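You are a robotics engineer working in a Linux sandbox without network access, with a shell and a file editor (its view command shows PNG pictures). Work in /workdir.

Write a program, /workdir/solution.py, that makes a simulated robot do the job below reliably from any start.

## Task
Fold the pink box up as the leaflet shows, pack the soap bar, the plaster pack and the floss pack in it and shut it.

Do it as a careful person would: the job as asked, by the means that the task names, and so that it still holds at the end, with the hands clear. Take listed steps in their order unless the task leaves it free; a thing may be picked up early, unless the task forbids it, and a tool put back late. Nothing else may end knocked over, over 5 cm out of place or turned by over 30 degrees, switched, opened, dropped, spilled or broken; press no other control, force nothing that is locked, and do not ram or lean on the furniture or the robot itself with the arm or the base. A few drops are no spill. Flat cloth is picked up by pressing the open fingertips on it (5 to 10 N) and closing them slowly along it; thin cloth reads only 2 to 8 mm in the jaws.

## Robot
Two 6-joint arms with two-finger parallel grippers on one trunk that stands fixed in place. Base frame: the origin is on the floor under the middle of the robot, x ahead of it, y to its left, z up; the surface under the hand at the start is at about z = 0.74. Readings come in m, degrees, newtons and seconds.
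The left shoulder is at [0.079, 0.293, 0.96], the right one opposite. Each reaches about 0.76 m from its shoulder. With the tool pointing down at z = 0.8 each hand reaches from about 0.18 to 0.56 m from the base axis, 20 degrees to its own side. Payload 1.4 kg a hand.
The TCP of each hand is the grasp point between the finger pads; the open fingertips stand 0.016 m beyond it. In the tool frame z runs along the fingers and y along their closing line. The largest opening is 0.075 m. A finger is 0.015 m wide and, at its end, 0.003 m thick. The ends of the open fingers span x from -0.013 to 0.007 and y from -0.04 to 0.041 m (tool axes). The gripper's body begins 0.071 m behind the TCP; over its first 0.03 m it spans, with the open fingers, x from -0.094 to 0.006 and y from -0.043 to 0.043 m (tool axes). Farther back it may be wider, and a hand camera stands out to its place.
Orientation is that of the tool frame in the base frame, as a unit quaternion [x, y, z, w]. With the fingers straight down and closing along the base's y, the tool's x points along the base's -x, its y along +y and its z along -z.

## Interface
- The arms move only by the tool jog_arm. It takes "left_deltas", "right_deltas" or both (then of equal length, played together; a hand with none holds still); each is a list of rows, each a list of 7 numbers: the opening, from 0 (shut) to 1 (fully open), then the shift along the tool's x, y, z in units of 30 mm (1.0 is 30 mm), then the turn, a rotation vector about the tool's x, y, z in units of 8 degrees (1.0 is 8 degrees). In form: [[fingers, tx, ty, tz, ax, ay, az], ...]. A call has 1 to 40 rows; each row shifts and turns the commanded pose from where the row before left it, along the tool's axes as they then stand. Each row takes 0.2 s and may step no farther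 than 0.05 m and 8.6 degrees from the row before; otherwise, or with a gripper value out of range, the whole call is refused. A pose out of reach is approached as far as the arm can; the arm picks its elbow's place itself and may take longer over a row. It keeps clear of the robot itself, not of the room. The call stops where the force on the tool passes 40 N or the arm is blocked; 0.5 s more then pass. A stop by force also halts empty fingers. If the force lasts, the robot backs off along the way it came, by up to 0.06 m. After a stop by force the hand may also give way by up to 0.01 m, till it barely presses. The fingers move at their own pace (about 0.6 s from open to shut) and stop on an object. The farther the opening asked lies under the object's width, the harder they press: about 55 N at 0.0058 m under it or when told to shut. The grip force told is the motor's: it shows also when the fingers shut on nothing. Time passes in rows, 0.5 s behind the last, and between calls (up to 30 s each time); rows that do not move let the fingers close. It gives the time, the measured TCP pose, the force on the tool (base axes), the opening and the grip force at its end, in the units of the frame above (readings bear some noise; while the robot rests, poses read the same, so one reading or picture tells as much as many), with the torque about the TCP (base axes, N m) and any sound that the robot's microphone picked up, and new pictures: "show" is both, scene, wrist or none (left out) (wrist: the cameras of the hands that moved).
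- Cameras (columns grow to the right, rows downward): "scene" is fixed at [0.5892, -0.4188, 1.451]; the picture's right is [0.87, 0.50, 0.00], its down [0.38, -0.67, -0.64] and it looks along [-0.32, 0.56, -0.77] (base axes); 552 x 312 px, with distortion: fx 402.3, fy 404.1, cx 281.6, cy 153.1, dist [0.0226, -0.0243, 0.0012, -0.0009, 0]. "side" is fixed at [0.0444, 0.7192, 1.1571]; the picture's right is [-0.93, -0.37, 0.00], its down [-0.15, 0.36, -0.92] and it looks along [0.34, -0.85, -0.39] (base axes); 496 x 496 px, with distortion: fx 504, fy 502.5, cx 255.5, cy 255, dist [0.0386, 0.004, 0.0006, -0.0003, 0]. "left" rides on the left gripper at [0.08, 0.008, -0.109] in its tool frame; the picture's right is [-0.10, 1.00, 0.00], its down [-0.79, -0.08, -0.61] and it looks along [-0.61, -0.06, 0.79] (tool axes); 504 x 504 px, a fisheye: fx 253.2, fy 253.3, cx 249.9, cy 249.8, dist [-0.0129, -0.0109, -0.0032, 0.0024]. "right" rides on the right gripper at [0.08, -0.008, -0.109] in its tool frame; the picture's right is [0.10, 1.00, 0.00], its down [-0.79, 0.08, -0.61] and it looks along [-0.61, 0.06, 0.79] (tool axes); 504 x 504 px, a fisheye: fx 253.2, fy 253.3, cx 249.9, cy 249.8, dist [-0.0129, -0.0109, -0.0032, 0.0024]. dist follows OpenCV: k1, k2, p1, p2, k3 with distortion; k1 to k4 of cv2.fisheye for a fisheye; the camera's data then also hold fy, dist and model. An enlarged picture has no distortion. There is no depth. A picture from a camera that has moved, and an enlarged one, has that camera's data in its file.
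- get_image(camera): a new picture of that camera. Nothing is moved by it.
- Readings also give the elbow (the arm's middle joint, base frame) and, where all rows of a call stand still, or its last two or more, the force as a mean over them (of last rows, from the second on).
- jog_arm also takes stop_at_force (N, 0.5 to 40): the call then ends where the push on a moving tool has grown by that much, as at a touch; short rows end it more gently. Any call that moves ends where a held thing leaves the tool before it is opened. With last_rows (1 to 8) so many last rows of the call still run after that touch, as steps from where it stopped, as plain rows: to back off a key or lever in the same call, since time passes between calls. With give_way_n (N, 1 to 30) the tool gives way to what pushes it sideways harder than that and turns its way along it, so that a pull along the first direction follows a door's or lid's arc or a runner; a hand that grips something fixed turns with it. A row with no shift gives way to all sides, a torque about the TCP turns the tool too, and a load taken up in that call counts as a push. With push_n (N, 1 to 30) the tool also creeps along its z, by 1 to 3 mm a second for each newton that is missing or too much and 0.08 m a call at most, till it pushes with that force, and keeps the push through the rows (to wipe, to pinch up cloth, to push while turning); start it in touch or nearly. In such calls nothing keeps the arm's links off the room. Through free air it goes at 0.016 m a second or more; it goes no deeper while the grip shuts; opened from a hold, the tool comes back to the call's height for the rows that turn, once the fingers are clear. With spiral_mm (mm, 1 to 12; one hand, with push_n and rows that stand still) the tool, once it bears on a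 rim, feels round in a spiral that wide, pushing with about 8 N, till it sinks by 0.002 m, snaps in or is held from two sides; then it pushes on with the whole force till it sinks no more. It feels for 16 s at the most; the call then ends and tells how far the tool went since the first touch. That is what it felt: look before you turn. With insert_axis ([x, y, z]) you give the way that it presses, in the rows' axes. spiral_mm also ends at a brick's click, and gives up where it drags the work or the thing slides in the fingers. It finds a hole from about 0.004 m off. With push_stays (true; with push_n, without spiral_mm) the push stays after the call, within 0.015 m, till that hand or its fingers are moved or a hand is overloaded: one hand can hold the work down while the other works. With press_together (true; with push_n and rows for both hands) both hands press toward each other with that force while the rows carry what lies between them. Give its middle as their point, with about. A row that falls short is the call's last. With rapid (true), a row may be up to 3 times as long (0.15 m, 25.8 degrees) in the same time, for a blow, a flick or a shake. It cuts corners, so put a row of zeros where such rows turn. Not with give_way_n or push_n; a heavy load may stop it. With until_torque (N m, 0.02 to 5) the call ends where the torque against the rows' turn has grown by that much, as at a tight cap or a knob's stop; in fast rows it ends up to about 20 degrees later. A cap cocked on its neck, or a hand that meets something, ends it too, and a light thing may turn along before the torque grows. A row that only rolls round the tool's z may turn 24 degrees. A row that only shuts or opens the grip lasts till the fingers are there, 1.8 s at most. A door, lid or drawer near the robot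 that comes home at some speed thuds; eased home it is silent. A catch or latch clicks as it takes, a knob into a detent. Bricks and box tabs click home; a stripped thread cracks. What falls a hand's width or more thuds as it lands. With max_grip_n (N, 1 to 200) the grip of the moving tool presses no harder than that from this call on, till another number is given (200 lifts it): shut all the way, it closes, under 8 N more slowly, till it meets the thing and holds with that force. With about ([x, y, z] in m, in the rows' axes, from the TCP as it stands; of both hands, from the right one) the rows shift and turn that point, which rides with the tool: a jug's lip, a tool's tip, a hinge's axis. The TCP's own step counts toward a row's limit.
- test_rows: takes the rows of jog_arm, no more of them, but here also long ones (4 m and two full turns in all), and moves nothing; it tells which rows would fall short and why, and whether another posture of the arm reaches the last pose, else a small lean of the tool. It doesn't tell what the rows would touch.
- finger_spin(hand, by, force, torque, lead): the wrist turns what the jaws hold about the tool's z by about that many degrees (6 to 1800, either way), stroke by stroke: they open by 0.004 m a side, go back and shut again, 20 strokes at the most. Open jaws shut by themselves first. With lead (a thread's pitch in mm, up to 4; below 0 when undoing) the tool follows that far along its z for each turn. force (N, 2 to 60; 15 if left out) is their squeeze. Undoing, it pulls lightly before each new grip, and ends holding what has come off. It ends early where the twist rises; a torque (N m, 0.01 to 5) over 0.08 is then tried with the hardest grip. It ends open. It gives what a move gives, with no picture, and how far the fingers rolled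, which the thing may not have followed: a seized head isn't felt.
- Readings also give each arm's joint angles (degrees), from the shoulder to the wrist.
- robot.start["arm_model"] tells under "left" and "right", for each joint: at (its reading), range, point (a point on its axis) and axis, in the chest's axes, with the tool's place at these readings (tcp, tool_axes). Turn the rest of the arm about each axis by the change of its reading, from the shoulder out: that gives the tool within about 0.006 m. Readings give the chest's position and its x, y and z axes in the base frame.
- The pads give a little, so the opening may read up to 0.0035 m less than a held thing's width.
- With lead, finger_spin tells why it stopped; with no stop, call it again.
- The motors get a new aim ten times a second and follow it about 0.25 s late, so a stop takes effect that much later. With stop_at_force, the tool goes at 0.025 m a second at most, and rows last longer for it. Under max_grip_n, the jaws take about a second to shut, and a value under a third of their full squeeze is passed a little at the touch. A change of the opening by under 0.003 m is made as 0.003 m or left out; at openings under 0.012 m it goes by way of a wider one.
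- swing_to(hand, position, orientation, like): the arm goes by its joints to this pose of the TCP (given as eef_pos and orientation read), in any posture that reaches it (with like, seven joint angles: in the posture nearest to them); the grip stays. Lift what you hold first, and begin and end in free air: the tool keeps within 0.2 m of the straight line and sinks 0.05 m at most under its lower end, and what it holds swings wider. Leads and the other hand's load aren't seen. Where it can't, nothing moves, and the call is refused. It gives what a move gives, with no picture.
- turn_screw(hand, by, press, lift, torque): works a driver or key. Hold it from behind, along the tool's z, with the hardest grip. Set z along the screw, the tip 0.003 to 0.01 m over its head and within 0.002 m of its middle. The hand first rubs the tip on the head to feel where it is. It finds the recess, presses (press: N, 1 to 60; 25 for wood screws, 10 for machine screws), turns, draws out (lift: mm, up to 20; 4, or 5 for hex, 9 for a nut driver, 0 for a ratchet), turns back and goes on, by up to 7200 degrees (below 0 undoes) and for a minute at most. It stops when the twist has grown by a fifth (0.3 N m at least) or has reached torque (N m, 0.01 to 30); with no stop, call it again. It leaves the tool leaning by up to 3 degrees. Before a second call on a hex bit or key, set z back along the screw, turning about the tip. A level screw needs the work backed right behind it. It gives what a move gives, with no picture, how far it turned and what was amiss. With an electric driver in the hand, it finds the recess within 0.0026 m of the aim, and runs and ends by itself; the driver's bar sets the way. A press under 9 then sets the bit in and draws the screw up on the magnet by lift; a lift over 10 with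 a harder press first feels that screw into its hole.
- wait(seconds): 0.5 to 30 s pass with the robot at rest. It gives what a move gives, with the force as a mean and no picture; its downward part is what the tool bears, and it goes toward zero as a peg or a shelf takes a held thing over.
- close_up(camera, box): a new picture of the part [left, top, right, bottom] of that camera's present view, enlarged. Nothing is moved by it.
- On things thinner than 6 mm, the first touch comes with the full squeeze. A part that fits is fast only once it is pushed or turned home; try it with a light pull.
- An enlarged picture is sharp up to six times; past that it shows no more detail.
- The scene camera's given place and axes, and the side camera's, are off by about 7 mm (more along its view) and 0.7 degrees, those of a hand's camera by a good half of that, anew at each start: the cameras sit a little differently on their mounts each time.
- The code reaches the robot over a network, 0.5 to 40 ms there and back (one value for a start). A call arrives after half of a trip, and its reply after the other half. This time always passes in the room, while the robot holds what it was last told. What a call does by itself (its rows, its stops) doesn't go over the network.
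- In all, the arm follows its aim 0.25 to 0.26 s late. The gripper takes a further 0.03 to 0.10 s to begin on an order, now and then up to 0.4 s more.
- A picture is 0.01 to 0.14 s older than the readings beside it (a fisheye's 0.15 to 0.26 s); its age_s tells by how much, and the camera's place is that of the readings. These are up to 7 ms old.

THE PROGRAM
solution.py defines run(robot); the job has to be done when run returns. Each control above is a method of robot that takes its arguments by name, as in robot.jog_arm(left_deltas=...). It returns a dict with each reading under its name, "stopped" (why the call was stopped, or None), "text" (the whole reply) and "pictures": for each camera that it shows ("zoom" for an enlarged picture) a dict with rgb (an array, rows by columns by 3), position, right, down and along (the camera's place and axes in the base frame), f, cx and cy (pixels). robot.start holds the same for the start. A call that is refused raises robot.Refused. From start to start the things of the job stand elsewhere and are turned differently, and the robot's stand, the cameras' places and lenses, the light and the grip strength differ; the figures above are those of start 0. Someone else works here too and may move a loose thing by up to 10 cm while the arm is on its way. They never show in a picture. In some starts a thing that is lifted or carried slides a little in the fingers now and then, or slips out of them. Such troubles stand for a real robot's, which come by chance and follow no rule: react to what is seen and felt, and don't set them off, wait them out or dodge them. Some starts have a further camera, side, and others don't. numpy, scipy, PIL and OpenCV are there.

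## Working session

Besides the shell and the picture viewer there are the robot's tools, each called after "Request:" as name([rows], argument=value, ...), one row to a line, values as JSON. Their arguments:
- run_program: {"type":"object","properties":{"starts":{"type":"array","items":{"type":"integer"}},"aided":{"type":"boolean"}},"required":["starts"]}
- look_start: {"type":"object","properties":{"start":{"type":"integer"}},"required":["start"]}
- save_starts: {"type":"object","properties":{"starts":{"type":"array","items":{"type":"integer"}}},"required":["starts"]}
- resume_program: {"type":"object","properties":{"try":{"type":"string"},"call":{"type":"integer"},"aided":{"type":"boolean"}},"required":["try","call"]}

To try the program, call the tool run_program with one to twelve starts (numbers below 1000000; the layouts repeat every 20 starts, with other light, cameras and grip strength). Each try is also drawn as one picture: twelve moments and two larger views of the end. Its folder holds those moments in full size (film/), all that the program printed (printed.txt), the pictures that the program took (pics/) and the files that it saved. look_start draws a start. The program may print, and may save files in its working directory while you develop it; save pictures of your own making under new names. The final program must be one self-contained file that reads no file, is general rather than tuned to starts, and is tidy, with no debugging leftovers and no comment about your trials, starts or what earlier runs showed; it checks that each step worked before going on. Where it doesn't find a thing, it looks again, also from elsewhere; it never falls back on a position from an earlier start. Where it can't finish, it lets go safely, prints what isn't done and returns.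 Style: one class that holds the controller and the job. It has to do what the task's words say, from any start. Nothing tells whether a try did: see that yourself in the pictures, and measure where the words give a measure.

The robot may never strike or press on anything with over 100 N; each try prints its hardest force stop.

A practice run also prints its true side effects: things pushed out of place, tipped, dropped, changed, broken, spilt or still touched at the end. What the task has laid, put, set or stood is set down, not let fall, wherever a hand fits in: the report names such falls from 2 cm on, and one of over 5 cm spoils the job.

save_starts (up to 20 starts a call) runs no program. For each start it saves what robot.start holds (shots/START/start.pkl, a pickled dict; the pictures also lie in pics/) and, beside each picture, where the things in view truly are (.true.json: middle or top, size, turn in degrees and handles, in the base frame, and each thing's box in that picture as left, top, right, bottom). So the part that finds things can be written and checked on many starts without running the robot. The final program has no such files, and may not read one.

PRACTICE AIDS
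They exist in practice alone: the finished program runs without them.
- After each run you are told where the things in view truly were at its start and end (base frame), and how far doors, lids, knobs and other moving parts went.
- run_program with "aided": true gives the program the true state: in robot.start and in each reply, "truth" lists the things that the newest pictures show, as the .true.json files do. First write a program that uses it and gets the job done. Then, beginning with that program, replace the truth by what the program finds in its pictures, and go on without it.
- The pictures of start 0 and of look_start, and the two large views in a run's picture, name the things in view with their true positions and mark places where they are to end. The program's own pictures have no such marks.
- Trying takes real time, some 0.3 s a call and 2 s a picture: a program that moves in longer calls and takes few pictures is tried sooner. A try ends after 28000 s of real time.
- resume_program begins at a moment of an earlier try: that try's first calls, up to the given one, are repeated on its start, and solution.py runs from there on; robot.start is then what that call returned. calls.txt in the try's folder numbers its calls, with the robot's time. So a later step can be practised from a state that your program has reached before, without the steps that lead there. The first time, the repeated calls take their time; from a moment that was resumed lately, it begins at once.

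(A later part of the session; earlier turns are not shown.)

```bash
cd /workdir && cat src/20_see.py src/25_find.py
```

```text
    # ---------------------------------------------------------------- estimation

    def absorb(self, derivative, miss, noise):
        """Kalman update with measurements that miss their prediction by this much."""
        spread = derivative @ self.covariance @ derivative.T + np.diag(np.square(noise) * np.ones(len(miss)))
        gain = np.linalg.solve(spread, derivative @ self.covariance).T
        self.state += gain @ miss
        self.covariance -= gain @ spread @ gain.T

    def expect(self, name, degrees, doubt):
        """Forget what was known of a crease, and take it to stand within doubt of these degrees."""
        place = FOLD[name]
        self.state[place] = np.radians(degrees)
        self.covariance[place], self.covariance[:, place] = 0, 0
        self.covariance[place, place] = np.radians(doubt) ** 2

    def unsettle(self, shift, degrees):
        """Allow for the box having been moved by about that much."""
        self.covariance[BOX, BOX] += np.diag([shift * MM, shift * MM, 0, np.radians(degrees)]) ** 2

    def angle(self, name):
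        return np.degrees(self.state[FOLD[name]])

    def camera(self, name, picture):
        """A camera's true pose, and the derivative of its shift and turn by the state."""
        if name in FIXED:
            given, error = given_camera(picture), self.state[FIXED[name]]
            derivative = np.zeros((6, STATES))
            derivative[:, FIXED[name]] = np.eye(6)
            return frame(given[:3, 3] + error[:3], exp_turn(error[3:]) @ given[:3, :3]), derivative
        mount = self.mount[name] @ nudge(self.state[ARM[name]["mount"]])
        tool, derivative = self.true_tool(name, self.joints[name], about=mount[:3, 3])
        pose = tool @ mount
        derivative[:, ARM[name]["mount"]] = np.kron(np.eye(2), pose[:3, :3])
        return pose, derivative

    def find_fingertips(self, hand, picture):
        """Learn how the hand's camera sits on its mount from where it shows the open fingertips."""
        bright = picture["rgb"].max(-1).astype(np.float32)
        along, across = np.arange(-26, 16, 0.25), np.arange(-18, 18, 0.25)
        place = ARM[hand]["mount"]
        for side in (-1, 1):
            tip = np.array([4.5 * MM, side * (self.reading[hand + "_width"] / 2 + 1.2 * MM), 16.5 * MM])
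            mount = self.mount[hand] @ nudge(self.state[place])
            pixel = project(picture, mount, tip)
            ahead = unit(pixel - project(picture, mount, tip + np.array([0, side, -10]) * MM))
            aside = np.array([-ahead[1], ahead[0]])
            patch = sample(bright, pixel + along[:, None, None] * ahead + across[None, :, None] * aside)
            dark, light = np.percentile(patch, [4, 70])
            labels = cv2.connectedComponents((patch < (dark + light) / 2).astype(np.uint8))[1]
            if light < 1.6 * dark or not labels[0].any():
                continue
            finger = labels == np.bincount(labels[0][labels[0] > 0]).argmax()
            end = np.nonzero(finger.any(1))[0].max()
            near_end = finger[max(end - 12, 0):end - 4]
            if end < 20 or end > len(along) - 4 or near_end.sum(1).max() > 40:
                continue
            seen = pixel + along[end] * ahead + (near_end * across).sum() / near_end.sum() * aside
            derivative = np.zeros((2, STATES))
            derivative[:, place] = np.array([project(picture, mount @ nudge(1e-4 * e), tip) - pixel for e in np.eye(6)]).T / 1e-4
            self.absorb(derivative, seen - pixel, 0.5)

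    def visible_rims(self, shape, camera):
        """Sample points on the rims of the panels' faces that the camera sees."""
        poses, _ = panel_poses(shape)
        eye = camera[:3, 3]
        parts = []
        for index, (name, (points, normals, joined)) in enumerate(RIMS.items()):
            facing = np.sign(carry(np.linalg.inv(poses[name]), eye)[2])
            keep = joined == ""
            parts.append((np.full(keep.sum(), index), points[keep] + facing * CARD / 2 * UP, normals[keep]))
        owner, points, normals = (np.concatenate(column) for column in zip(*parts))
        stack = np.array(list(poses.values()))[owner]
        room = np.einsum("nij,nj->ni", stack[:, :3, :3], points) + stack[:, :3, 3]
        seen = np.ones(len(owner), bool)
        for index, name in enumerate(PANELS):
            back = np.linalg.inv(poses[name])
            local, origin = carry(back, room), carry(back, eye)
            behind = (local[:, 2] * np.sign(origin[2]) < -CARD) & (owner != index)
            share = local[:, 2] / (local[:, 2] - origin[2] + 1e-12)
            seen &= ~(behind & on_panel(name, local + share[:, None] * (origin - local), 1.5 * MM))
        return owner[seen], points[seen], normals[seen]

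    @staticmethod
    def rim_pixels(picture, camera, shape, owner, points):
        """Pixels of panel points and their derivative by the camera's pose and the box's shape."""
        poses, axes = panel_poses(shape)
        stack = np.array(list(poses.values()))[owner]
        room = np.einsum("nij,nj->ni", stack[:, :3, :3], points) + stack[:, :3, 3]
        pixels = project(picture, camera, room)
        by_point = np.stack([project(picture, camera, room + 1e-5 * e) - pixels for e in np.eye(3)], -1) / 1e-5
        motion = np.zeros((len(room), 3, 6 + SHAPE))
        motion[:, :, :3], motion[:, :, 6:9] = -np.eye(3), np.eye(3)
        for k, e in enumerate(np.eye(3)):
            motion[:, :, 3 + k] = -np.cross(e, room - camera[:3, 3])
        motion[:, :, 9] = np.cross(UP, room - shape[:3])
        for index, name in enumerate(PANELS):
            rows = owner == index
            while name != "base":
                motion[rows, :, 6 + FOLD[name]] = np.cross(axes[name][1], room[rows] - axes[name][0])
                name = PANELS[name][0]
        return pixels, by_point @ motion

    @staticmethod
    def match_rims(layers, pixels, normals, reach):
        """Offset along each normal of the step from pink card to something else; nan where none shows."""
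        offsets = np.arange(-reach - 4, reach + 4.01, 0.5)
        pinkness, light, redness = (sample(layer, pixels[:, None] + normals[:, None] * offsets[:, None]) for layer in layers)
        fits = (pinkness[:, :-16] > 0.07) & (pinkness[:, 16:] < 0.05) & (light[:, 16:] > 0.65 * light[:, :-16])
        step = np.nan_to_num(np.where(fits, redness[:, 6:-10] - redness[:, 10:-6], 0))
        rows, best = np.arange(len(step)), step.argmax(1)
        inside = np.clip(best, 1, step.shape[1] - 2)
        a, b, c = (step[rows, inside + k] for k in (-1, 0, 1))
        fine = np.clip(0.5 * (a - c) / np.minimum(a - 2 * b + c, -1e-6), -0.5, 0.5)
        return np.where((b > 8) & (best == inside), offsets[8:-8][inside] + 0.5 * fine, np.nan)

    def fit_picture(self, name, picture):
        """Fit the box's outline to a picture and update the state."""
        rgb = cv2.GaussianBlur(picture["rgb"].astype(np.float32), (0, 0), 0.7)
        redness = rgb[..., 0] - rgb[..., 1]
        layers = redness / (rgb[..., 0] + rgb[..., 1] + 20), rgb.mean(-1), redness
        start, derivative = self.camera(name, picture)
        link = np.vstack([derivative, np.eye(SHAPE, STATES)])
        prior = link @ self.covariance @ link.T + np.diag([0.0003 ** 2] * 3 + [0.001 ** 2] * 3 + [1e-10] * SHAPE)
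        firmness = np.linalg.inv(prior)
        change = np.zeros(6 + SHAPE)

        def shifted():
            return frame(start[:3, 3] + change[:3], exp_turn(change[3:6]) @ start[:3, :3]), self.state[:SHAPE] + change[6:]

        for reach in (30, 20, 12, 6, 4, 3):
            camera, shape = shifted()
            owner, points, outward = self.visible_rims(shape, camera)
            pixels, _ = self.rim_pixels(picture, camera, shape, owner, points)
            along = self.rim_pixels(picture, camera, shape, owner, points + MM * np.cross(UP, outward))[0] - pixels
            out = self.rim_pixels(picture, camera, shape, owner, points + MM * outward)[0] - pixels
            normals = np.c_[along[:, 1], -along[:, 0]] / (np.linalg.norm(along, axis=1)[:, None] + 1e-9)
            normals *= np.sign((normals * out).sum(1))[:, None]
            found = self.match_rims(layers, pixels, normals, reach)
            good = np.isfinite(found)
            if good.sum() < 20:
                return
            owner, points, normals, targets = owner[good], points[good], normals[good], (pixels + found[:, None] * normals)[good]
            for _ in range(4):
                pixels, slope = self.rim_pixels(picture, *shifted(), owner, points)
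                miss, slope = ((targets - pixels) * normals).sum(1), np.einsum("ni,nij->nj", normals, slope)
                width = max(0.7, reach / 5)
                weight = 1 / (1 + (miss / width) ** 2) / (1.5 * width) ** 2
                evidence = slope.T @ (slope * weight[:, None])
                change += np.linalg.solve(evidence + firmness, slope.T @ (weight * miss) - firmness @ change)
        gain = self.covariance @ link.T @ firmness
        self.state += gain @ change
        self.covariance -= gain @ (prior - np.linalg.inv(evidence + firmness)) @ gain.T
        self.covariance = (self.covariance + self.covariance.T) / 2

    def view(self, name):
        """A picture taken at rest, and the true pose of its camera."""
        self.wait(0.5)
        return self.placed(name, self.robot.get_image(camera=name)["pictures"][name])

    def placed(self, name, picture):
        return View(picture, self.camera(name, picture)[0])

    def fit_view(self, name, view):
        """Fit the box to a view. Returns the misfit that is left."""
        self.fit_picture(name, view.picture)
        return misfit(self.placed(name, view.picture), self.state).sum()

    def look(self, hand, view=None):
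        """Learn from a hand's camera how the box stands. Fails if it has been moved, so that the step begins anew."""
        view = view or self.view(hand)
        before = self.state.copy(), self.covariance.copy()
        miss = self.fit_view(hand, view)
        if miss > 0.04:
            fitted, self.state, self.covariance = (self.state, self.covariance), before[0].copy(), before[1].copy()
            self.search_box([view])
            if self.fit_view(hand, view) > 0.8 * miss:
                self.state, self.covariance = fitted if miss < 0.25 else before
            if miss >= 0.25 or np.linalg.norm(self.state[:2] - before[0][:2]) > 20 * MM:
                raise Failed("the box is not where it was")
        return self.placed(hand, view.picture)

    def choose_angles(self, names, views):
        """Take these creases to stand as they are believed to, unless other angles fit the views clearly better."""
        def cost(angles):
            for name, degrees in zip(names, angles):
                self.expect(name, degrees, 8)
            return np.mean([misfit(view, self.state).sum() for view in views]) + 0.006 * (angles != believed)

        believed = tuple(map(self.angle, names))
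        cost(min([believed, *product((0, 20, 40, 60, 80, 95), repeat=len(names))], key=cost))

    def inspect(self, hand, name, degrees):
        """Look whether a crease stands at about these degrees or has sprung back, and measure it."""
        view = self.view(hand)
        self.expect(name, degrees, 8)
        self.unsettle(2, 1)
        self.fit_picture(hand, view.picture)
        self.choose_angles([name], [self.placed(hand, view.picture)])
        self.unsettle(2, 1)
        self.look(hand, view)

    # ---------------------------------------------------------------- finding things

    def match_box(self, views, middle, yaws, span):
        def faces_at(yaw):
            shape = self.state[:SHAPE].copy()
            shape[BOX] = *middle, yaw
            return box_faces(shape)

        return match("box", views, faces_at, middle, yaws, span, 0.4, 4 * MM)

    def search_blank(self, views, degrees):
        """Place (x, y, yaw) of the flat blank anywhere before the robot, with its yaw between these degrees."""
        middle, yaws = np.array([0.38, 0, TABLE]), np.radians(np.arange(*degrees, 4))
        return best_match(self.match_box(views, middle, yaws, 0.32), middle, yaws, 4 * MM)[0]

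    def search_box(self, views):
        """Take the box to stand at the place near its last one that fits the views best."""
        for span, turns in ((0.12, np.arange(-36, 37, 6)), (0.03, np.arange(-6, 7, 3))):
            middle, yaws = self.state[:3].copy(), self.state[3] + np.radians(turns)
            self.state[[0, 1, 3]] = best_match(self.match_box(views, middle, yaws, span), middle, yaws, 4 * MM)[0]
        self.unsettle(8, 4)

    def search_good(self, name, views, near=None, span=0.12):
        """Place (x, y, yaw) of a thing to pack, anywhere or near a place, and its score."""
        height = self.state[2] + GOODS[name][2] * MM * (1 if name == "floss pack" else 0.5)
        place, span = (np.array([0.5, 0, 0]), 0.45) if near is None else (near, span)
        for step, turns in ((3 * MM, np.arange(-90, 90, 10)), (2 * MM, np.arange(-12, 13, 4)), (MM, np.arange(-4, 5))):
            middle, yaws = np.r_[place[:2], height], place[2] + np.radians(turns)
            scores = match(name, views, lambda yaw: block_faces(name, (*middle[:2], yaw), self.state[2]), middle, yaws, span, 0.07, step)
            (place, score), span = best_match(scores, middle, yaws, step), 0.03 if step > 2 * MM else 0.01
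        return place, score

    def overlook(self):
        """A picture from each hand's camera, taken high over its end of the box."""
        for end, along in ((-1, -90), (1, 170)):
            hand, (x, y, _) = self.hand_at(end), carry(box_frame(self.state), along * MM * Y)
            pose = self.leaning(hand, frame([np.clip(x, 0.3, 0.5) + 0.05, y, self.state[2] + 0.24], stance(0, 5)))
            self.travel(hand, Aim(pose, OPENING, ()), ALOFT)
        return {hand: self.view(hand).picture for hand in HANDS}

    def try_blank(self, place, pictures):
        """Fit the blank to the hands' pictures from this place, with nothing else known. Returns the misfit that is left."""
        self.state, self.covariance = first_belief(place)
        self.unsettle(15, 3)
        for pair in 2 * list(pictures.items()):
            self.fit_picture(*pair)
        return np.mean([misfit(self.placed(*pair), self.state).sum() for pair in pictures.items()])

    def find_blank(self):
        """Find the flat blank, and see from above which way round it lies."""
        self.state, self.covariance = first_belief()
        for hand in HANDS:
            self.park(hand)
        views = [self.view(name) for name in ("scene", *HANDS)]
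        for _ in range(2):
            self.state, self.covariance = first_belief(self.search_blank(views, (-90, 270)))
            pictures = self.overlook()
            views += [self.placed(*pair) for pair in pictures.items()]
            places = [self.search_blank(views, degrees) for degrees in ((-90, 90), (90, 270))]
            miss = self.try_blank(min(places, key=lambda place: self.try_blank(place, pictures)), pictures)
            self.unsettle(3, 1)
            for hand in HANDS:
                self.park(hand, ALOFT)
            if miss < 0.02:
                return
        raise Failed("the flat pink box is not in sight")

    def find_box(self, groups):
        """Find the box from above with both hands' cameras, and see how these groups of its creases stand."""
        pictures = self.overlook()
        self.search_box([self.placed(*pair) for pair in pictures.items()])
        for _ in range(2):
            for names in groups:
                self.choose_angles(names, [self.placed(*pair) for pair in pictures.items()])
            self.unsettle(3, 1.5)
            for pair in pictures.items():
                self.fit_picture(*pair)
        miss = min(misfit(self.placed(*pair), self.state).sum() for pair in pictures.items())
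        self.unsettle(2, 1)
        for hand in HANDS:
            self.park(hand, ALOFT)
        if miss > 0.15:
            raise Failed("the box is not in sight")

    def look_down(self, hand, x, y):
        """A view of the table around a place from above."""
        pose = self.leaning(hand, frame([x - 0.1, y, self.state[2] + 0.24], stance(0, 10)))
        self.travel(hand, Aim(pose, OPENING, ()), ALOFT)
        return self.look(hand)

    def find_goods(self, names):
        """Look the table over with both hands' cameras for these things."""
        for x, spots in ((0.48, (0.22, 0.02)), (0.56, (0.32, 0.12)), (0.4, (0.32, 0.1))):
            views = []
            for hand, side in zip(HANDS, (1, -1)):
                views += [self.look_down(hand, x, side * y) for y in spots]
                self.park(hand, ALOFT)
            found = {name: self.search_good(name, views) for name in names}
            self.goods.update({name: place for name, (place, score) in found.items() if score > 1.3})
            names = [name for name, (_, score) in found.items() if score <= 1.3]
            if not names:
                return
        raise Failed(f"the {names[0]} is not in sight")

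    def find_table_edge(self):
        """The table's near edge is the last dark line across the picture before the box."""
        picture = self.view("scene").picture
        self.fit_picture("scene", picture)
        middle, cells, step = np.array([0.3, 0, self.state[2]]), 200, 2 * MM
        rgb = balanced(overhead(self.placed("scene", picture), middle, cells, step))
        pale, light = np.abs(rgb - 1).max(-1) < 0.15, rgb.mean(-1)
        drop = pale[4:-2] & pale[6:] & (light[:-6] < 0.85 * light[4:-2]) & (light[:-6] > 0)
        places = middle[0] + (np.arange(len(drop)) - cells) * step
        lines = places[(drop.sum(1) > 50) & (places < self.state[0] - 0.08)]
        self.table_edge = lines.max() if len(lines) else self.state[0] - 0.13

    def survey(self):
        self.find_table_edge()
        self.find_goods(list(GOODS))
        self.row_end = max(self.top_of(name)[:, 0].max() for name in GOODS)

    # ---------------------------------------------------------------- making room

    def top_of(self, name, place=None):
        """Points on the top of a thing to pack, where it lies or at another place."""
        x, y, yaw = self.goods[name] if place is None else place
        shares = np.linspace(-0.5, 0.5, 5)
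        points = np.array(list(product(shares, shares, [1]))) * GOODS[name] * MM
        return carry(frame([x, y, self.state[2]], exp_turn(UP * yaw)), points)

    def points_on(self, panels):
        poses = panel_poses(self.state)[0]
        return np.vstack([carry(poses[name], GRIDS[name]) for name in panels])

    def obstacles(self, but):
        """Points on the robot's plate, on the box and on the things to pack, but for one."""
        tops = [self.top_of(name, place) for name, place in {**self.goods, **self.packed}.items() if name != but]
        return np.vstack([ROBOT_PLATE, self.points_on(CREASES), *tops])

    @staticmethod
    def leeway(aim, points):
        """How far (mm) the points stay from the hand."""
        local, half = carry(np.linalg.inv(aim.pose), points) / MM, aim.width / 2
        blocks = [(-18, 7, half + 5, -1, 16), (-33, 7, half + 8, -18, -1), (-48, 7, half + 14, -30, -18), (-62, 7, half + 19, -42, -30),
                  (-94, 7, max(half + 24, 43), -86, -42), (-75, -13, 31, -190, -86), (-90, 5, 55, -250, -190), (-15, 110, 27, -141, -97)]
        return min(outside(local, (x0, -y, z0), (x1, y, z1)) for x0, x1, y, z0, z1 in blocks)

    def over_good(self, place, yaw, lean, height, width, force=None):
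        """Aim that puts the fingertips at a height over a place on the table."""
        axes, point = stance(np.degrees(yaw), lean), np.r_[place[:2], self.state[2] + height * MM]
        return Aim(frame(point - axes @ TIP * MM, axes), width, () if force is None else [(force, point)])

    def foot(self, hand):
        return self.forward(hand, self.joints[hand])[1][0][:2]

    def hands_for(self, place):
        return sorted(HANDS, key=lambda hand: np.linalg.norm(place[:2] - self.foot(hand)))

    def go_over(self, hand, aim):
        """Bring one hand over the things to pack, with the other out of the way."""
        self.park(HANDS[hand == "left"])
        self.travel(hand, aim)

    def sight(self, hand, name, sure=False):
        """Look at a thing from close by. Returns whether it lies where it was thought to; if that is sure, it is not searched for."""
        known = self.goods[name]
        place, score = self.search_good(name, [self.look(hand)], known, 0.03 if sure else 0.12)
        if score < 0.65:
            if not sure:
                self.park(hand, ALOFT)
                self.find_goods([name])
            return sure
        place[2] = known[2] + wrapped(place[2] - known[2], np.pi / 2 if name == "floss pack" else np.pi)
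        self.goods[name] = place
        return np.linalg.norm(place[:2] - known[:2]) < 12 * MM and abs(place[2] - known[2]) < 0.2

    def drag_path(self, hand, name, target):
        """Aims that slide a thing to the target with two fingertips on its top; None if there are none."""
        start, obstacles = self.goods[name], self.obstacles(name)
        way, out = target - start, start[:2] - self.foot(hand)
        push = 2.5 * np.r_[way[:2], 0] / max(np.linalg.norm(way[:2]), 0.03)

        def step(share, aside):
            yaw = np.arctan2(out[1], out[0]) + aside + (share - 0.2) * 1.35 * way[2]
            for lean in range(20, 48, 3):
                aim = self.over_good(start + share * way, yaw, lean, GOODS[name][2], GOODS[name][1] - 14, push * (share > 0) - 7 * UP)
                if self.within_reach(hand, [aim, drawn_back(aim, -15), drawn_back(aim, -10, 15)], 20):
                    return aim if min(self.leeway(drawn_back(aim, 0, up), obstacles) for up in (0, 50, 100, 150)) > 4 else None
            return None

        for aside in np.radians(ASIDES):
            path = list(takewhile(bool, (step(share, aside) for share in np.linspace(0, 1, 6))))
            if len(path) == 6:
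                return path
        return None

    def dragging_hand(self, name, target):
        return next((hand for hand in self.hands_for(self.goods[name]) if self.drag_path(hand, name, target)), None)

    def drag(self, name, target):
        """Slide a thing to the target (x, y, yaw); it is left alone if it is found to lie elsewhere than was thought."""
        hand = self.dragging_hand(name, target)
        if hand is None:
            raise Failed(f"the {name} is out of reach")
        self.go_over(hand, drawn_back(self.drag_path(hand, name, target)[0], 35, 25)._replace(width=OPENING))
        path = self.sight(hand, name) and self.drag_path(hand, name, target)
        if path:
            self.move(hand, [drawn_back(path[0], 0, 10)], 15)
            self.settle(hand, drawn_back(path[0], 0, 10), 1.5 * MM)
            if self.move(hand, [drawn_back(path[0], 0)] + path, 8):
                lag = np.clip((path[-1].pose - self.tool(hand))[:3, 3] * (1, 1, 0), -12 * MM, 12 * MM)
                with suppress(Failed):
                    self.move(hand, [path[-1]._replace(pose=frame(lag, np.eye(3)) @ path[-1].pose)], 8)
            self.goods[name] = np.r_[carry(self.tool(hand), TIP * MM)[:2], target[2]]
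            self.ease(hand, 12)
            self.move(hand, [drawn_back(Aim(self.tool(hand), OPENING, ()), 30, 20)])
            self.sight(hand, name)
        return hand

    def standing_at(self, site):
        """The box's x, y and yaw in the room for a site, whose y counts toward the lid and whose yaw brings the lid nearer."""
        x, y, yaw = site
        return np.array([x, y, yaw] if self.state[HANDED] > 0 else [x, -y, np.pi - yaw])

    def room_at(self, place, stage, points):
        """How far (mm) the points are from the box's footprint at a place, and how much too near the robot it is."""
        box = box_frame([place[0], place[1], 0, place[2], self.state[HANDED]])
        local = carry(np.linalg.inv(box), points)[:, :2] / MM
        short = max(max(least, self.table_edge) - carry(box, np.r_[point, 0] * MM)[0] for point, least in stage.outposts)
        return min(outside(local, *corners) for corners in stage.footprint), max(short / MM, 0)

    def spare(self, name):
        """How far a thing can go back toward the end of the row."""
        spare = self.row_end - self.top_of(name)[:, 0].max()
        return spare if spare > 15 * MM else 0

    def make_room(self, name, side):
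        """Slide the box by a side (0: flat) to where a stage of the work has room, and first push back what lies in the way."""
        stage = STAGES[name]
        lined_up = np.vstack([self.top_of(good) + self.spare(good) * X for good in self.goods] + [np.full((1, 3), 9.0)])

        def cost(place):
            room, short = self.room_at(place, stage, lined_up)
            miss = place - self.standing_at((stage.x, stage.y, stage.swing * (place[0] - 0.32)))
            miss[2] = wrapped(miss[2])
            return np.square([*(miss / (0.02, 0.025, 0.03 if stage.swing else 0.09)), max(14 - room, 0) / 4, short / 2]).sum()

        yaws = np.radians(np.arange(0, 15) if stage.swing else np.arange(-8, 11, 2))
        sites = product(stage.x + np.arange(-0.05, 0.061, 0.005), stage.y + np.arange(-0.03, 0.031, 0.015), yaws)
        best = min(map(self.standing_at, sites), key=cost)
        for good in list(self.goods):
            for _ in range(3):
                room = self.room_at(best, stage, self.top_of(good))[0]
                if room < 8 and self.spare(good):
                    self.park(self.drag(good, self.goods[good] + min(self.spare(good), (25 - room) * MM) * X))
        for _ in range(2):
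            if cost(self.state[[0, 1, 3]]) > cost(best) + 3:
                self.park(self.shift_box(side, best) if side else self.drag_blank(best))
        self.site = best

    def keep_site(self):
        """Slide the box back if it has been moved off the place where it is packed and shut."""
        miss = self.state[[0, 1, 3]] - self.site
        if np.linalg.norm(miss[:2]) > 35 * MM or abs(wrapped(miss[2])) > np.radians(4.5):
            self.make_room("lid", 1)
```

```bash
cd /workdir && ls runs/091_start185/film runs/091_start186/film; ls runs/091_start185/pics | wc -l; head -c 600 runs/091_start185/calls.txt; echo; awk '{print substr($0,1,150)}' runs/091_start185/calls.txt | grep -n "" | awk -F'[ :]+' '1' | sed -n '1,5p'; wc -l runs/091_start185/calls.txt
```

```text
runs/091_start185/film:
00_0s.png
01_59s.png
02_90s.png
03_156s.png
04_225s.png
05_354s.png
06_491s.png
07_707s.png
08_825s.png
09_1019s.png
10_1193s.png
11_1443s.png

runs/091_start186/film:
00_0s.png
01_53s.png
02_86s.png
03_151s.png
04_217s.png
05_338s.png
06_470s.png
07_685s.png
08_804s.png
09_994s.png
10_1162s.png
11_1375s.png
238
1 2.4 s jog_arm
2 5.4 s jog_arm
3 6.4 s wait
4 6.5 s get_image
5 7.5 s wait
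6 7.5 s get_image
7 8.5 s wait
8 8.5 s get_image
9 15.0 s jog_arm
10 17.6 s jog_arm
11 18.6 s wait
12 18.6 s get_image
13 19.6 s wait
14 19.6 s get_image
15 29.9 s jog_arm
16 33.1 s jog_arm
17 36.6 s jog_arm
18 37.6 s wait
19 37.6 s get_image
20 40.4 s jog_arm
21 41.4 s wait
22 41.4 s get_image
23 43.4 s jog_arm
24 44.4 s wait
25 44.4 s get_image
26 46.3 s jog_arm
27 47.4 s wait
28 47.4 s get_image
29 50.9 s jog_arm
30 51.9 s wait
31 51.9 s get_image
32 55.9 s jog_arm
33 59.0 s jog_arm
34 60.0 s wait
35 60.1 s get_imag
1:1 2.4 s jog_arm
2:2 5.4 s jog_arm
3:3 6.4 s wait
4:4 6.5 s get_image
5:5 7.5 s wait
923 runs/091_start185/calls.txt
```

```bash
cd /workdir && cat src/30_fold.py src/50_job.py
```

```text
    # ---------------------------------------------------------------- folding

    def calibrate(self):
        """Show the blank to each hand's camera from the postures in which the hand will work."""
        views = [((20, 30, 105), 40, 15), ((0, 60, 55), 90, 25), ((-50, -20, 55), 90, 20), ((60, 0, 55), 80, 30), ((0, 40, 65), 0, 10)]
        for end in (1, -1):
            hand = self.hand_at(end)
            for number, ((x, y, z), yaw, lean) in enumerate(views):
                aims = [self.aim((x + out, end * y, z), stance(-end * yaw, lean), OPENING) for out in range(0, 100, 10)]
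                aim = next((aim for aim in aims if self.leeway(aim, ROBOT_PLATE) > 14), aims[-1])
                self.travel(hand, aim._replace(pose=self.leaning(hand, aim.pose)), 60)
                picture = self.view(hand).picture
                if number < 3:
                    self.find_fingertips(hand, picture)
                self.look(hand, self.placed(hand, picture))
            self.park(hand)

    def press_on(self, end, x, y, force=21):
        """Hold the card down on the table with the shut fingers of the hand at that end, turned so that it keeps off the robot."""
        hand, point = self.hand_at(end), np.array([x, y, 3])
        for axes in [stance(-end * yaw, 33) for yaw in (90, 100, 110)]:
            if self.clear_of_robot(hand, self.aim(point, axes, OPENING, force=-force * UP), 0):
                break
        for share in (1, 0.75):
            self.travel(hand, self.aim(point - 55 * axes[:, 2], axes))
            self.look(hand)
            self.move(hand, [self.aim(point - 12 * axes[:, 2], axes)], 20)
            if self.move(hand, [self.aim(point, axes), self.aim(point, axes, force=-share * force * UP)], 10):
                return
        raise Failed(f"the {hand} hand cannot hold the card down")

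    def pinch_lean(self, hand, name, edge, yaw, width, least):
        """The least lean with which the hand can pinch up this edge; None if there is none."""
        outward = crease_of(name)[1]
        outer, inside = round(outward @ turn(UP, yaw) @ Y), edge + (4 - width) * outward + 3 * UP
        for lean in range(least, 40, 5):
            aims = [self.aim(inside + (8, 0, up), stance(yaw, lean, outer * roll), width, -outer)
                    for roll, up in ((-3, 18), (-3, -10), (32, 0))]
            if self.within_reach(hand, aims):
                return lean
        return None

    def pinch_lift(self, hand, name, edge, yaw, width, least_lean):
        """Pinch a lying panel's edge against a fingertip pressed on the card, and roll the hand to lift it."""
        hinge, outward = crease_of(name)
        width, squeeze = (61, 24) if name.endswith("side") and self.angle(name) > 5.5 else (width, 17)
        outer, beyond, tight = round(outward @ turn(UP, yaw) @ Y), edge + 4 * outward, (edge - hinge) @ outward - 12
        inside, lean = beyond - width * outward + 3 * UP, self.pinch_lean(hand, name, edge, yaw, width, least_lean)
        if lean is None:
            raise Failed(f"the {name} is out of reach")
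        level = stance(yaw, lean, -outer * 2.8)
        self.travel(hand, self.aim(beyond + 14 * UP, level, width, outer))
        self.look(hand)
        poised = self.aim(beyond + 7 * UP, level, width, outer)
        self.move(hand, [poised])
        self.settle(hand, poised)
        for down in [slant * X - UP for slant in (0, 0.15, 0.3, 0.4)]:
            landed = self.aim(inside, level, width, -outer, 20 * down, -6 * UP)
            if self.clear_of_robot(hand, landed):
                break
        if self.move(hand, [self.aim(beyond, level, width, outer, -3 * UP), landed], 6):
            width = self.jaws(hand, tight, squeeze)
            inside = np.r_[self.fingertip(hand, -outer)[:2], 3]
            for roll, seconds in ((11, 2.5), (21, 2), (29, 1)):
                rolled = self.aim(inside, stance(yaw, lean, outer * roll), width, -outer, 24 * down, 4 * UP)
                if hand not in self.adrift and self.width(hand) > tight + 3 and self.move(hand, [rolled._replace(width=tight)], 10):
                    self.wait(seconds)
        if hand in self.adrift:
            self.opening[hand] = min(self.width(hand), OPENING)
        self.let_go(hand, self.width(hand) + 14, 0, 40)

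    def folded(self, name, point):
        """Where a point of the flat blank now is in the box frame."""
        return carry(np.linalg.inv(box_frame(self.state)) @ panel_poses(self.state)[0][name], np.multiply(point, MM)) / MM

    def start_fold(self, hand, names, edge, yaw, width, least_lean=0):
        """Pinch up the lying panels, of which the last bears the edge, until the edge stays off the table."""
        outer = round(crease_of(names[-1])[1] @ turn(UP, yaw) @ Y)
        for _ in range(6):
            if self.folded(names[-1], edge)[2] <= 13.5:
                self.pinch_lift(hand, names[-1], edge, yaw, width, least_lean)
                for name in names:
                    self.expect(name, self.angle(name) + 8 / len(names), 10 / len(names))
                self.unsettle(8, 3)
                above = self.aim(edge + 55 * UP, stance(yaw, 22), OPENING, outer)
                self.travel(hand, above._replace(pose=self.leaning(hand, above.pose)), 50)
                self.look(hand)
        if self.folded(names[-1], edge)[2] <= 13.5:
            raise Failed(f"the {names[-1]} does not come off the table")

    def overfold(self, hand, side):
        """Push a started side over past upright with the pad of the outer finger, so that its crease sets."""
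        name, edge, outward = SIDE[side] + " side", SIDE_EDGE * (side, 1, 1), side * X
        length = (edge - crease_of(name)[0]) @ outward
        hinge = edge - length * outward
        axes = stance(90, self.pinch_lean(hand, name, edge, 90, 70, 28) or 28)

        def place(angle):
            c, s = polar(angle)
            if angle <= 90:
                return hinge + (1.5 + length * c) * outward + max(length * s - 9, 3) * UP
            return hinge + ((length - 9) * c + 1.5 * s) * outward + (1.5 + (length - 9) * s - 1.5 * c) * UP

        def pad(angle, clear=0.0, push=0.0):
            c, s = polar(angle)
            preload = np.clip((70 - angle) / 30, 0, 1)
            force = push * (c * UP - s * outward - preload * (c * outward + s * UP))
            return self.aim(place(angle) + clear * outward, axes, length + 14, -side, force)

        self.travel(hand, pad(self.angle(name), 9))
        self.look(hand)
        self.move(hand, [pad(angle, 0, 4) for angle in np.linspace(self.angle(name), 70, 4)], 6)
        push = 4.0
        for angle in np.r_[np.arange(80, SIDE_TOP, 10), SIDE_TOP, SIDE_TOP]:
            self.move(hand, [pad(angle, 0, push)], 8)
            c, s = polar(angle)
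            lag = (place(angle) - self.fingertip(hand, -side)) @ (c * UP - s * outward)
            push = np.clip(push + 0.12 * lag, 2, 12)
        self.wait(4)
        self.move(hand, [pad(angle) for angle in np.linspace(SIDE_TOP, SIDE_REST, 4)] + [pad(SIDE_REST, 16)], 8)
        self.expect(name, SIDE_REST, 6)

    def fold_side(self, side):
        """Fold a side up from the table, while the other hand holds the base down."""
        name, pusher, holder = SIDE[side] + " side", self.hand_at(-1), self.hand_at(1)
        for allowance in (20, 8):
            if self.angle(name) < SIDE_LEAST:
                self.park(holder)
                self.start_fold(pusher, [name], SIDE_EDGE * (side, 1, 1), 90, 70)
                self.press_on(1, 15 * side, 52)
                self.overfold(pusher, side)
                self.ease(holder, 0, 50)
                self.inspect(pusher, name, SIDE_REST)
                self.park(holder)
            if self.angle(name) < SIDE_LEAST - allowance:
                raise Failed(f"the {name} does not stay up")

    def on_side(self, side, along, height):
        """The point of a side wall's plane at this height."""
        c, s = polar(self.angle(SIDE[side] + " side"))
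        return np.array([side * (86.5 + (height - 1.5) * c / s), along, height])

    def grip_wall(self, hand, point, axes, force=25, width=36):
        """Take a standing wall between the fingers."""
        self.travel(hand, self.aim(point - 40 * axes[:, 2], axes, width))
        self.look(hand)
        self.move(hand, [self.aim(point, axes, width)], 15)
        self.settle(hand, self.aim(point, axes, width), 1.5 * MM)
        if np.linalg.norm(self.fingertip(hand) - point) > 12 or self.jaws(hand, 0, force) < 0.8:
            raise Failed("the wall is not between the fingers")

    def side_grip(self, side, end, along, lean, height):
        """The point and the tool axes with which the hand at that end grips a side."""
        return self.on_side(side, end * along, height), stance(-end * 90, lean, -end * side * (88 - self.angle(SIDE[side] + " side")))

    def hold_upright(self, hand):
        """Grip the near side so that it stands square, and press the box onto the table by it."""
        point, axes = np.array([-86.5, 41, 23]), stance(-90, 34, -4.5)
        self.grip_wall(hand, point, axes, 40, 52)
        self.move(hand, [self.aim(point, axes, force=-20 * UP)], 8)

    def let_go(self, hand, width=36, back=45, rise=0):
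        """Stop pressing, open the fingers and draw them back along their length."""
        self.ease(hand)
        self.jaws(hand, width)
        self.ease(hand, rise, back)

    def sliding(self, place, aim):
        """The aim, carried along with the box on its way to a place (x, y, yaw)."""
        start = box_frame(self.state)
        change = place - self.state[[0, 1, 3]]
        change[2] = wrapped(change[2])
        path = []
        for share in np.linspace(0, 1, 7):
            x, y, yaw = self.state[[0, 1, 3]] + share * change
            motion = box_frame([x, y, self.state[2], yaw, self.state[HANDED]]) @ np.linalg.inv(start)
            path.append(Aim(motion @ aim.pose, aim.width, [(force, carry(motion, point)) for force, point in aim.pushes]))
        return path

    def shift_box(self, side, place):
        """Slide the box to a place by a side that stands; by the opposite one if that stands too and is much easier to reach."""
        def room(choice):
            wall, lean, end = choice
            hand, (point, axes) = self.hand_at(end), self.side_grip(wall, end, 10, lean, 29)
            path = self.sliding(place, self.aim(point - 45 * axes[:, 2], axes))[::3]
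            rooms = [self.joint_room(hand, self.reach(hand, aim.pose)) for aim in path]
            return min(20, self.leeway(self.aim(point, axes, 36), lid), *rooms) - 8 * (wall != side)

        lid = self.points_on(("lid", "far wing", "near wing", "flap"))
        walls = [side] + [-side] * int(self.angle(SIDE[-side] + " side") > 60)
        wall, lean, end = max(product(walls, (10, 20, 30), (-1, 1)), key=room)
        hand, (point, axes) = self.hand_at(end), self.side_grip(wall, end, 10, lean, 29)
        self.park(self.hand_at(-end))
        self.grip_wall(hand, point, axes)
        self.move(hand, self.sliding(place, self.aim(point + 2 * UP, axes)), 12)
        self.state[[0, 1, 3]] = place
        self.move(hand, [self.aim(point, axes)])
        self.unsettle(4, 2)
        self.let_go(hand)
        self.look(hand)
        return hand

    def drag_blank(self, place):
        """Slide the flat blank to a place with two fingertips on its base."""
        hand, point = self.hands_for(self.state)[0], np.array([0, 0, 3])
        pull = 4 * box_frame(self.state)[:3, :3].T @ unit([*(place[:2] - self.state[:2]), 0])
        for axes in [stance(0, lean) for lean in (24, 18, 12, 6, 0)]:
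            path = self.sliding(place, self.aim(point, axes, 70, force=pull - 12 * UP))
            if all(self.clear_of_robot(hand, aim, 12) for aim in path):
                break
        self.travel(hand, self.aim(point + 15 * UP, axes, 70))
        self.move(hand, [self.aim(point, axes, 70, force=-12 * UP)], 6)
        start = self.tool(hand)
        self.move(hand, path, 10)
        self.state[:2] = carry(self.tool(hand), TIP * MM)[:2]
        self.state[3] += log_turn(self.tool(hand)[:3, :3] @ start[:3, :3].T)[2]
        self.unsettle(6, 5)
        self.ease(hand, 90)
        self.look(hand)
        return hand

    def fold_sides(self):
        """Begin with the side that is within reach; the box is then slid by it to where the other is."""
        def first_side():
            return max((1, -1), key=lambda side: (self.angle(SIDE[side] + " side") > 10, side * (0.36 - self.state[0])))

        name, edge = SIDE[first_side()] + " side", SIDE_EDGE * (first_side(), 1, 1)
        leans = [self.pinch_lean(self.hand_at(-1), name, edge + 15 * X, yaw, 70, 28) for yaw in (90, 100)]
        if self.angle(name) < SIDE_LEAST and None in leans:
            self.make_room("blank", 0)
        first = first_side()
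        self.fold_side(first)
        self.make_room(SIDE[-first] + " side", first)
        self.fold_side(-first)

    def fold_ear(self, side, end):
        """Sweep an ear inward past square with the shut fingers, while the other hand holds its wall."""
        name = f"{SIDE[side]} {END[end]} ear"
        sweeper, holder = self.hand_at(end), self.hand_at(-end)
        hinge, axes = self.on_side(side, end * 78.3, 27), stance(-end * 90, 37)

        def tip(angle, clear, push=0.0):
            c, s = polar(angle)
            along, ahead = np.array([-side * s, end * c, 0]), np.array([-side * c, -end * s, 0])
            return self.aim(hinge + 38 * along - clear * ahead, axes, force=push * ahead)

        self.travel(sweeper, tip(self.angle(name), 22), 80)
        self.grip_wall(holder, *self.side_grip(side, -end, 45, 34, 28))
        self.move(sweeper, [tip(angle, 6, 1.5) for angle in np.r_[np.arange(self.angle(name), 145, 20), 152]], 8)
        self.wait(3)
        if gap(self.tool(sweeper), tip(152, 6).pose)[0] > 15 * MM:
            raise Failed(f"the {name} does not give way")
        self.move(sweeper, [tip(135, 8), tip(110, 12)], 10)
        self.ease(sweeper, 55)
        self.let_go(holder)
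        self.inspect(sweeper, name, 92)

    def fold_ears(self):
        self.make_room("front", 1)
        for side, end in product((1, -1), (1, -1)):
            name = f"{SIDE[side]} {END[end]} ear"
            if self.angle(name) < 70:
                self.fold_ear(side, end)
            if self.angle(name) < 70:
                raise Failed(f"the {name} does not stay in")

    def at_front(self, finger, x, row):
        y, z, lean, roll, width, ahead, up = row
        return self.aim((x, y, z), stance(0, lean, roll), width, finger, ahead * Y + up * UP)

    def trace(self, hand, finger, x, path):
        """Lead a fingertip through a table of places in a plane across the front wall."""
        places = np.arange(0, len(path) - 0.9, 0.5)
        rows = np.transpose([np.interp(places, range(len(path)), column) for column in np.transpose(path)])
        self.follow(hand, [self.at_front(finger, x, row) for row in rows])

    def hook_inner_wall(self, hand, x):
        """Get under the inner wall's edge and push it over, leaning on the edge so that the front wall stays low."""
        edge = self.folded("inner wall", (x, -184.2, 0))[1]
        scoop = stance(0, 0, 40)
        start = self.aim((x, edge - 10, 5), scoop)
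        self.travel(hand, start, 70)
        self.settle(hand, start)
        self.move(hand, [self.aim((x, edge - 8, 2), scoop, force=-UP), self.aim((x, edge + 11, 3), scoop, force=Y)], 6)
        self.trace(hand, 1, x, HOOK)
        self.wait(2)
        self.move(hand, [self.aim((x, y, z), stance(0, 0, -15)) for y, z in ((-125, 66), (-155, 70), (-165, 100))], 10)
        for name, degrees in (("near side", 91), ("front wall", 15), ("wall top", 1)):
            self.expect(name, degrees, 2)
        self.inspect(hand, "inner wall", 54)
        if self.angle("inner wall") < 35:
            raise Failed("the inner wall has not come over")

    def roll_front(self, hand, x):
        """Keep the front wall up with one finger, and press the inner wall over the ears with the other."""
        y, z, _, roll = RAISE[0][:4]
        self.move(hand, [self.aim((x, y - 20, z + up), stance(0, 0, roll), OPENING, -1) for up in (70, 5)])
        self.trace(hand, -1, x, RAISE)
        self.move(hand, [self.at_front(-1, x, row) for row in PRESS], 6)
        for ahead, down in ((0, 13), (-2, 16), (1, 19), (-4, 22), (2, 24), (-5, 25), (2, 26), (-5, 26)):
            height = self.fingertip(hand, 1)[2]
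            if height < 38 or not self.move(hand, [self.at_front(-1, x, (-83, height - 4, 0, 6, 36, ahead, -down))], 6):
                break
        for name, degrees in (("near side", 83), ("front wall", 60), ("wall top", 20), ("inner wall", 80)):
            self.expect(name, degrees, 10)
        if self.fingertip(hand, 1)[2] < 42:
            self.trace(hand, -1, x, SQUEEZE)
        if self.width(hand) > 25:
            self.let_go(hand, OPENING, 60)
            raise Failed("the inner wall does not go down over the ears")

    def lock_front(self, hand, x):
        """Squeeze the rolled wall square and bear on its ridge with the palm until both tabs click home."""
        def bear(force, width):
            pose = self.aim((x, -83, 23), stance(0, -27), width, -1).pose
            aim = Aim(pose, width, [(-force * UP, carry(pose, [-0.09, 0, -0.065]))])
            return self.insist(hand, aim)

        self.clicks = 0
        for width in (9.3, 9.1, 9.5, 8.7, 9.2, 9.8, 8.3, 9.3):
            self.jaws(hand, 15)
            if not bear(10, 15) or self.fingertip(hand)[2] > 42:
                break
            self.jaws(hand, width)
            for force in (24, 29):
                if self.clicks < 2 and bear(force, width) and self.reading[hand + "_grip_force"] < 30:
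                    self.wait(2)
            bear(10, width)
            if self.clicks >= 2:
                break
        self.jaws(hand, 18)
        self.let_go(hand, OPENING, 60)
        if self.clicks < 2:
            raise Failed("the inner wall's tabs do not click into the base")
        for name, degrees in (("front wall", 89.5), ("wall top", 81), ("inner wall", 98.5), ("far side", 88.8), ("near side", 88.8),
                              ("far front ear", 89.6), ("near front ear", 89.6)):
            self.expect(name, degrees, 0.7)
        self.unsettle(4, 3)
        self.look(hand)

    def fold_front(self):
        roller, holder = self.hand_at(-1), self.hand_at(1)
        self.make_room("front", 1)
        self.start_fold(roller, ["wall top", "inner wall"], np.array([15, -184.2, 0]), 0, 69, 12)
        self.hold_upright(holder)
        if self.angle("inner wall") < 35:
            self.hook_inner_wall(roller, -18)
        self.roll_front(roller, -58)
        self.let_go(holder)
        self.lock_front(roller, -60)

    # ---------------------------------------------------------------- the job

    def set_up(self):
        self.find_blank()
        self.calibrate()
        self.survey()

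    def back_off(self):
        """Set down what is carried, let go of the box and park the hands."""
        self.wait(0.5)
        if self.carried:
            (hand, aim), self.carried = self.carried, None
            self.travel(hand, aim, 72)
        for hand in HANDS:
            self.let_go(hand, self.width(hand) + 15)
        for hand in HANDS:
            self.park(hand, ALOFT)

    def attempt(self, step, creases):
        """Do a step, and after a mishap find the box again and begin the step anew. Returns whether it got done."""
        for number in range(TRIES + 1):
            try:
                if number:
                    self.back_off()
                if number == TRIES:
                    break
                if number and step != self.set_up:
                    self.find_box(creases)
                step()
                return True
            except (Failed, self.robot.Refused) as trouble:
                print(f"Mishap: {trouble}.")
        return False

    def steps(self):
        """The steps of the job, each with the groups of creases that a mishap in it may leave at unknown angles."""
        sides, ears, wings = ([[name] for name in CREASES if name.endswith(kind)] for kind in ("side", "ear", ("wing", "flap")))
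        lid = [["back wall", "lid"], ["flap"]]
        return [("find the box and the things", self.set_up, []),
                ("fold the sides up", self.fold_sides, sides),
                ("fold the ears in", self.fold_ears, ears),
                ("roll the front wall", self.fold_front, [["front wall", "inner wall"]]),
                ("raise the back wall", self.raise_back, lid),
                ("fold the lid's wings and flap in", self.fold_lid, lid[:1] + wings),
                ("pack the things", self.pack, lid),
                ("shut the lid", self.shut, lid)]

    def do_job(self):
        steps = self.steps()
        for number, (_, step, creases) in enumerate(steps):
            if not self.attempt(step, creases):
                print("Not done:", "; ".join(words for words, _, _ in steps[number:]) + ".")
                return
        print("The box is folded, packed and shut.")


def run(robot):
    BoxPacker(robot).do_job()
```

```bash
cd /workdir && awk '$2>630 && $2<770' runs/091_start185/calls.txt | tr '\n' ';' | head -c 3500; echo; ls runs/091_start185/pics | tr '\n' ' ' | head -c 4000; cat dev/lk.py | head -40
```

```text
412 631.0 s jog_arm;413 631.7 s swing_to;414 635.1 s jog_arm;415 635.9 s jog_arm;416 636.6 s swing_to;417 640.2 s jog_arm;418 641.2 s wait;419 641.2 s get_image;420 642.7 s jog_arm;421 643.4 s jog_arm;422 646.1 s jog_arm;423 648.0 s jog_arm;424 648.8 s jog_arm;425 649.5 s jog_arm;426 650.4 s jog_arm;427 651.8 s jog_arm;428 652.8 s wait;429 652.8 s get_image;430 656.1 s jog_arm;431 659.4 s jog_arm;432 660.4 s wait;433 660.4 s get_image;434 661.7 s jog_arm;435 662.5 s jog_arm;436 663.2 s jog_arm;437 665.4 s jog_arm;438 669.4 s jog_arm;439 670.4 s jog_arm;440 671.3 s jog_arm;441 672.3 s jog_arm;442 674.5 s jog_arm;443 677.9 s jog_arm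;444 682.2 s jog_arm;445 683.7 s jog_arm;446 685.3 s jog_arm;447 686.6 s jog_arm;448 687.7 s jog_arm;449 693.2 s wait;450 698.2 s jog_arm;451 699.5 s jog_arm;452 700.9 s jog_arm;453 702.4 s jog_arm;454 706.6 s jog_arm;455 710.4 s jog_arm;456 711.4 s wait;457 711.5 s get_image;458 712.5 s wait;459 712.5 s get_image;460 716.9 s jog_arm;461 720.0 s jog_arm;462 723.3 s jog_arm;463 724.4 s wait;464 724.4 s get_image;465 725.6 s jog_arm;466 728.2 s jog_arm;467 731.8 s jog_arm;468 732.8 s wait;469 732.8 s get_image;470 734.5 s jog_arm;471 735.2 s jog_arm;472 738.6 s jog_arm;473 742.4 s jog_arm;474 743.1 s jog_arm;475 743.9 s jog_arm;476 744.6 s jog_arm;477 748.1 s wait;478 750.8 s jog_arm;479 751.6 s jog_arm;480 752.5 s jog_arm;481 753.8 s jog_arm;482 754.8 s wait;483 754.9 s get_image;484 757.2 s jog_arm;485 758.2 s wait;486 758.2 s get_image;487 759.9 s jog_arm;488 760.6 s jog_arm;489 762.4 s jog_arm;490 763.4 s wait;491 764.1 s jog_arm;492 765.0 s jog_arm;493 766.4 s jog_arm;494 767.7 s jog_arm;495 768.6 s jog_arm;496 769.9 s jog_arm;
000_left.json 000_left.png 000_right.json 000_right.png 000_scene.json 000_scene.png 000_side.json 000_side.png 005_scene.json 005_scene.png 007_left.json 007_left.png 009_right.json 009_right.png 014_left.json 014_left.png 016_right.json 016_right.png 023_left.json 023_left.png 026_left.json 026_left.png 030_left.json 030_left.png 033_left.json 033_left.png 037_left.json 037_left.png 042_right.json 042_right.png 045_right.json 045_right.png 049_right.json 049_right.png 052_right.json 052_right.png 056_right.json 056_right.png 060_scene.json 060_scene.png 063_left.json 063_left.png 067_left.json 067_left.png 072_right.json 072_right.png 076_right.json 076_right.png 081_right.json 081_right.png 100_right.json 100_right.png 104_right.json 104_right.png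 127_right.json 127_right.png 133_left.json 133_left.png 138_right.json 138_right.png 155_right.json 155_right.png 160_right.json 160_right.png 172_right.json 172_right.png 176_right.json 176_right.png 193_right.json 193_right.png 196_right.json 196_right.png 218_right.json 218_right.png 224_left.json 224_left.png 229_right.json 229_right.png 245_right.json 245_right.png 251_right.json 251_right.png 264_left.json 264_left.png 268_left.json 268_left.png 283_right.json 283_right.png 287_right.json 287_right.png 300_left.json 300_left.png 304_left.json 304_left.png 318_right.json 318_right.png 322_right.json 322_right.png 341_right.json 341_right.png 344_right.json 344_right.png 363_right.json 363_right.png 366_right.json 366_right.png 387_right.json 387_right.png 393_left.json 393_left.png 416_right.json 416_right.png 455_right.json 455_right.png 464_right.json 464_right.png 474_right.json 474_right.png 478_right.json 478_right.png 504_left.json 504_left.png 506_right.json 506_right.png 511_right.json 511_right.png 516_left.json 516_left.png 531_left.json 531_left.png 534_left.json 534_left.png 551_left.json 551_left.png 553_right.json 553_right.png 558_right.json 558_right.png 563_left.json 563_left.png 579_left.json 579_left.png 582_left.json 582_left.png 599_left.json 599_left.png 601_right.json 601_right.png 607_right.json 607_right.png 612_left.json 612_left.png 626_left.json 626_left.png 629_left.json 629_left.png 647_left.json 647_left.png 649_right.json 649_right.png 654_right.json 654_right.png 659_left.json 659_left.png 674_left.json 674_left.png 677_left.json 677_left.png 695_left.json 695_left.png 697_right.json 697_right.png 703_right.json 703_right.png 708_left.json 708_left.png 722_left.json 722_left.png 728_left.json 728_left.png 730_right.json 730_right.png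 736_left.json 736_left.png 747_left.json 747_left.png 761_left.json 761_left.png 763_right.json 763_right.png 769_right.json 769_right.png 780_right.json 780_right.png 784_left.json 784_left.png 797_left.json 797_left.png 799_right.json 799_right.png 804_left.json 804_left.png 814_left.json 814_left.png 820_left.json 820_left.png 823_left.json 823_left.png 834_left.json 834_left.png 839_left.json 839_left.png 847_right.json 847_right.png 858_right.json 858_right.png 865_right.json 865_right.png 868_right.json 868_right.png 905_right.json 905_right.png 918_left.json 918_left.png 920_right.json 920_right.png 935_left.json 935_left.png 937_right.json 937_right.png 953_left.json 953_left.png 955_right.json 955_right.png 970_left.json 970_left.png 972_right.json 972_right.png import pickle,sys,numpy as np,cv2
sys.path.insert(0,'/workdir')
from solution import *
np.set_printoptions(precision=1,suppress=True)
out=[]
for spec in sys.argv[1:]:
    run,n=spec.split(':');d=pickle.load(open('runs/%s/look_%03d.pkl'%(run,int(n)),'rb'));s=object.__new__(BoxPacker);s.__dict__.update(d);s.state=d['after'];h=d['name']
    v=s.placed(h,d['picture']);im=d['picture']['rgb'].copy()
    for name,pose in panel_poses(s.state)[0].items():
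        for u in project(v.picture,v.camera,carry(pose,RIMS[name][0])):cv2.circle(im,tuple(int(round(x)) for x in u),0,(0,255,0),-1)
    print(spec,h,'tips',s.fingertip(h,1),s.fingertip(h,-1),'box',d['true'][:2]*1000,np.degrees(d['true'][3]).round(),{SHORT[k]:int(np.degrees(d['true'][FOLD[k]])) for k in SHORT if abs(d['true'][FOLD[k]])>.03},np.degrees(s.joints[h]))
    out.append(im[40:400,40:464])
cv2.imwrite('pics/m.png',np.hstack(out)[...,::-1])
```

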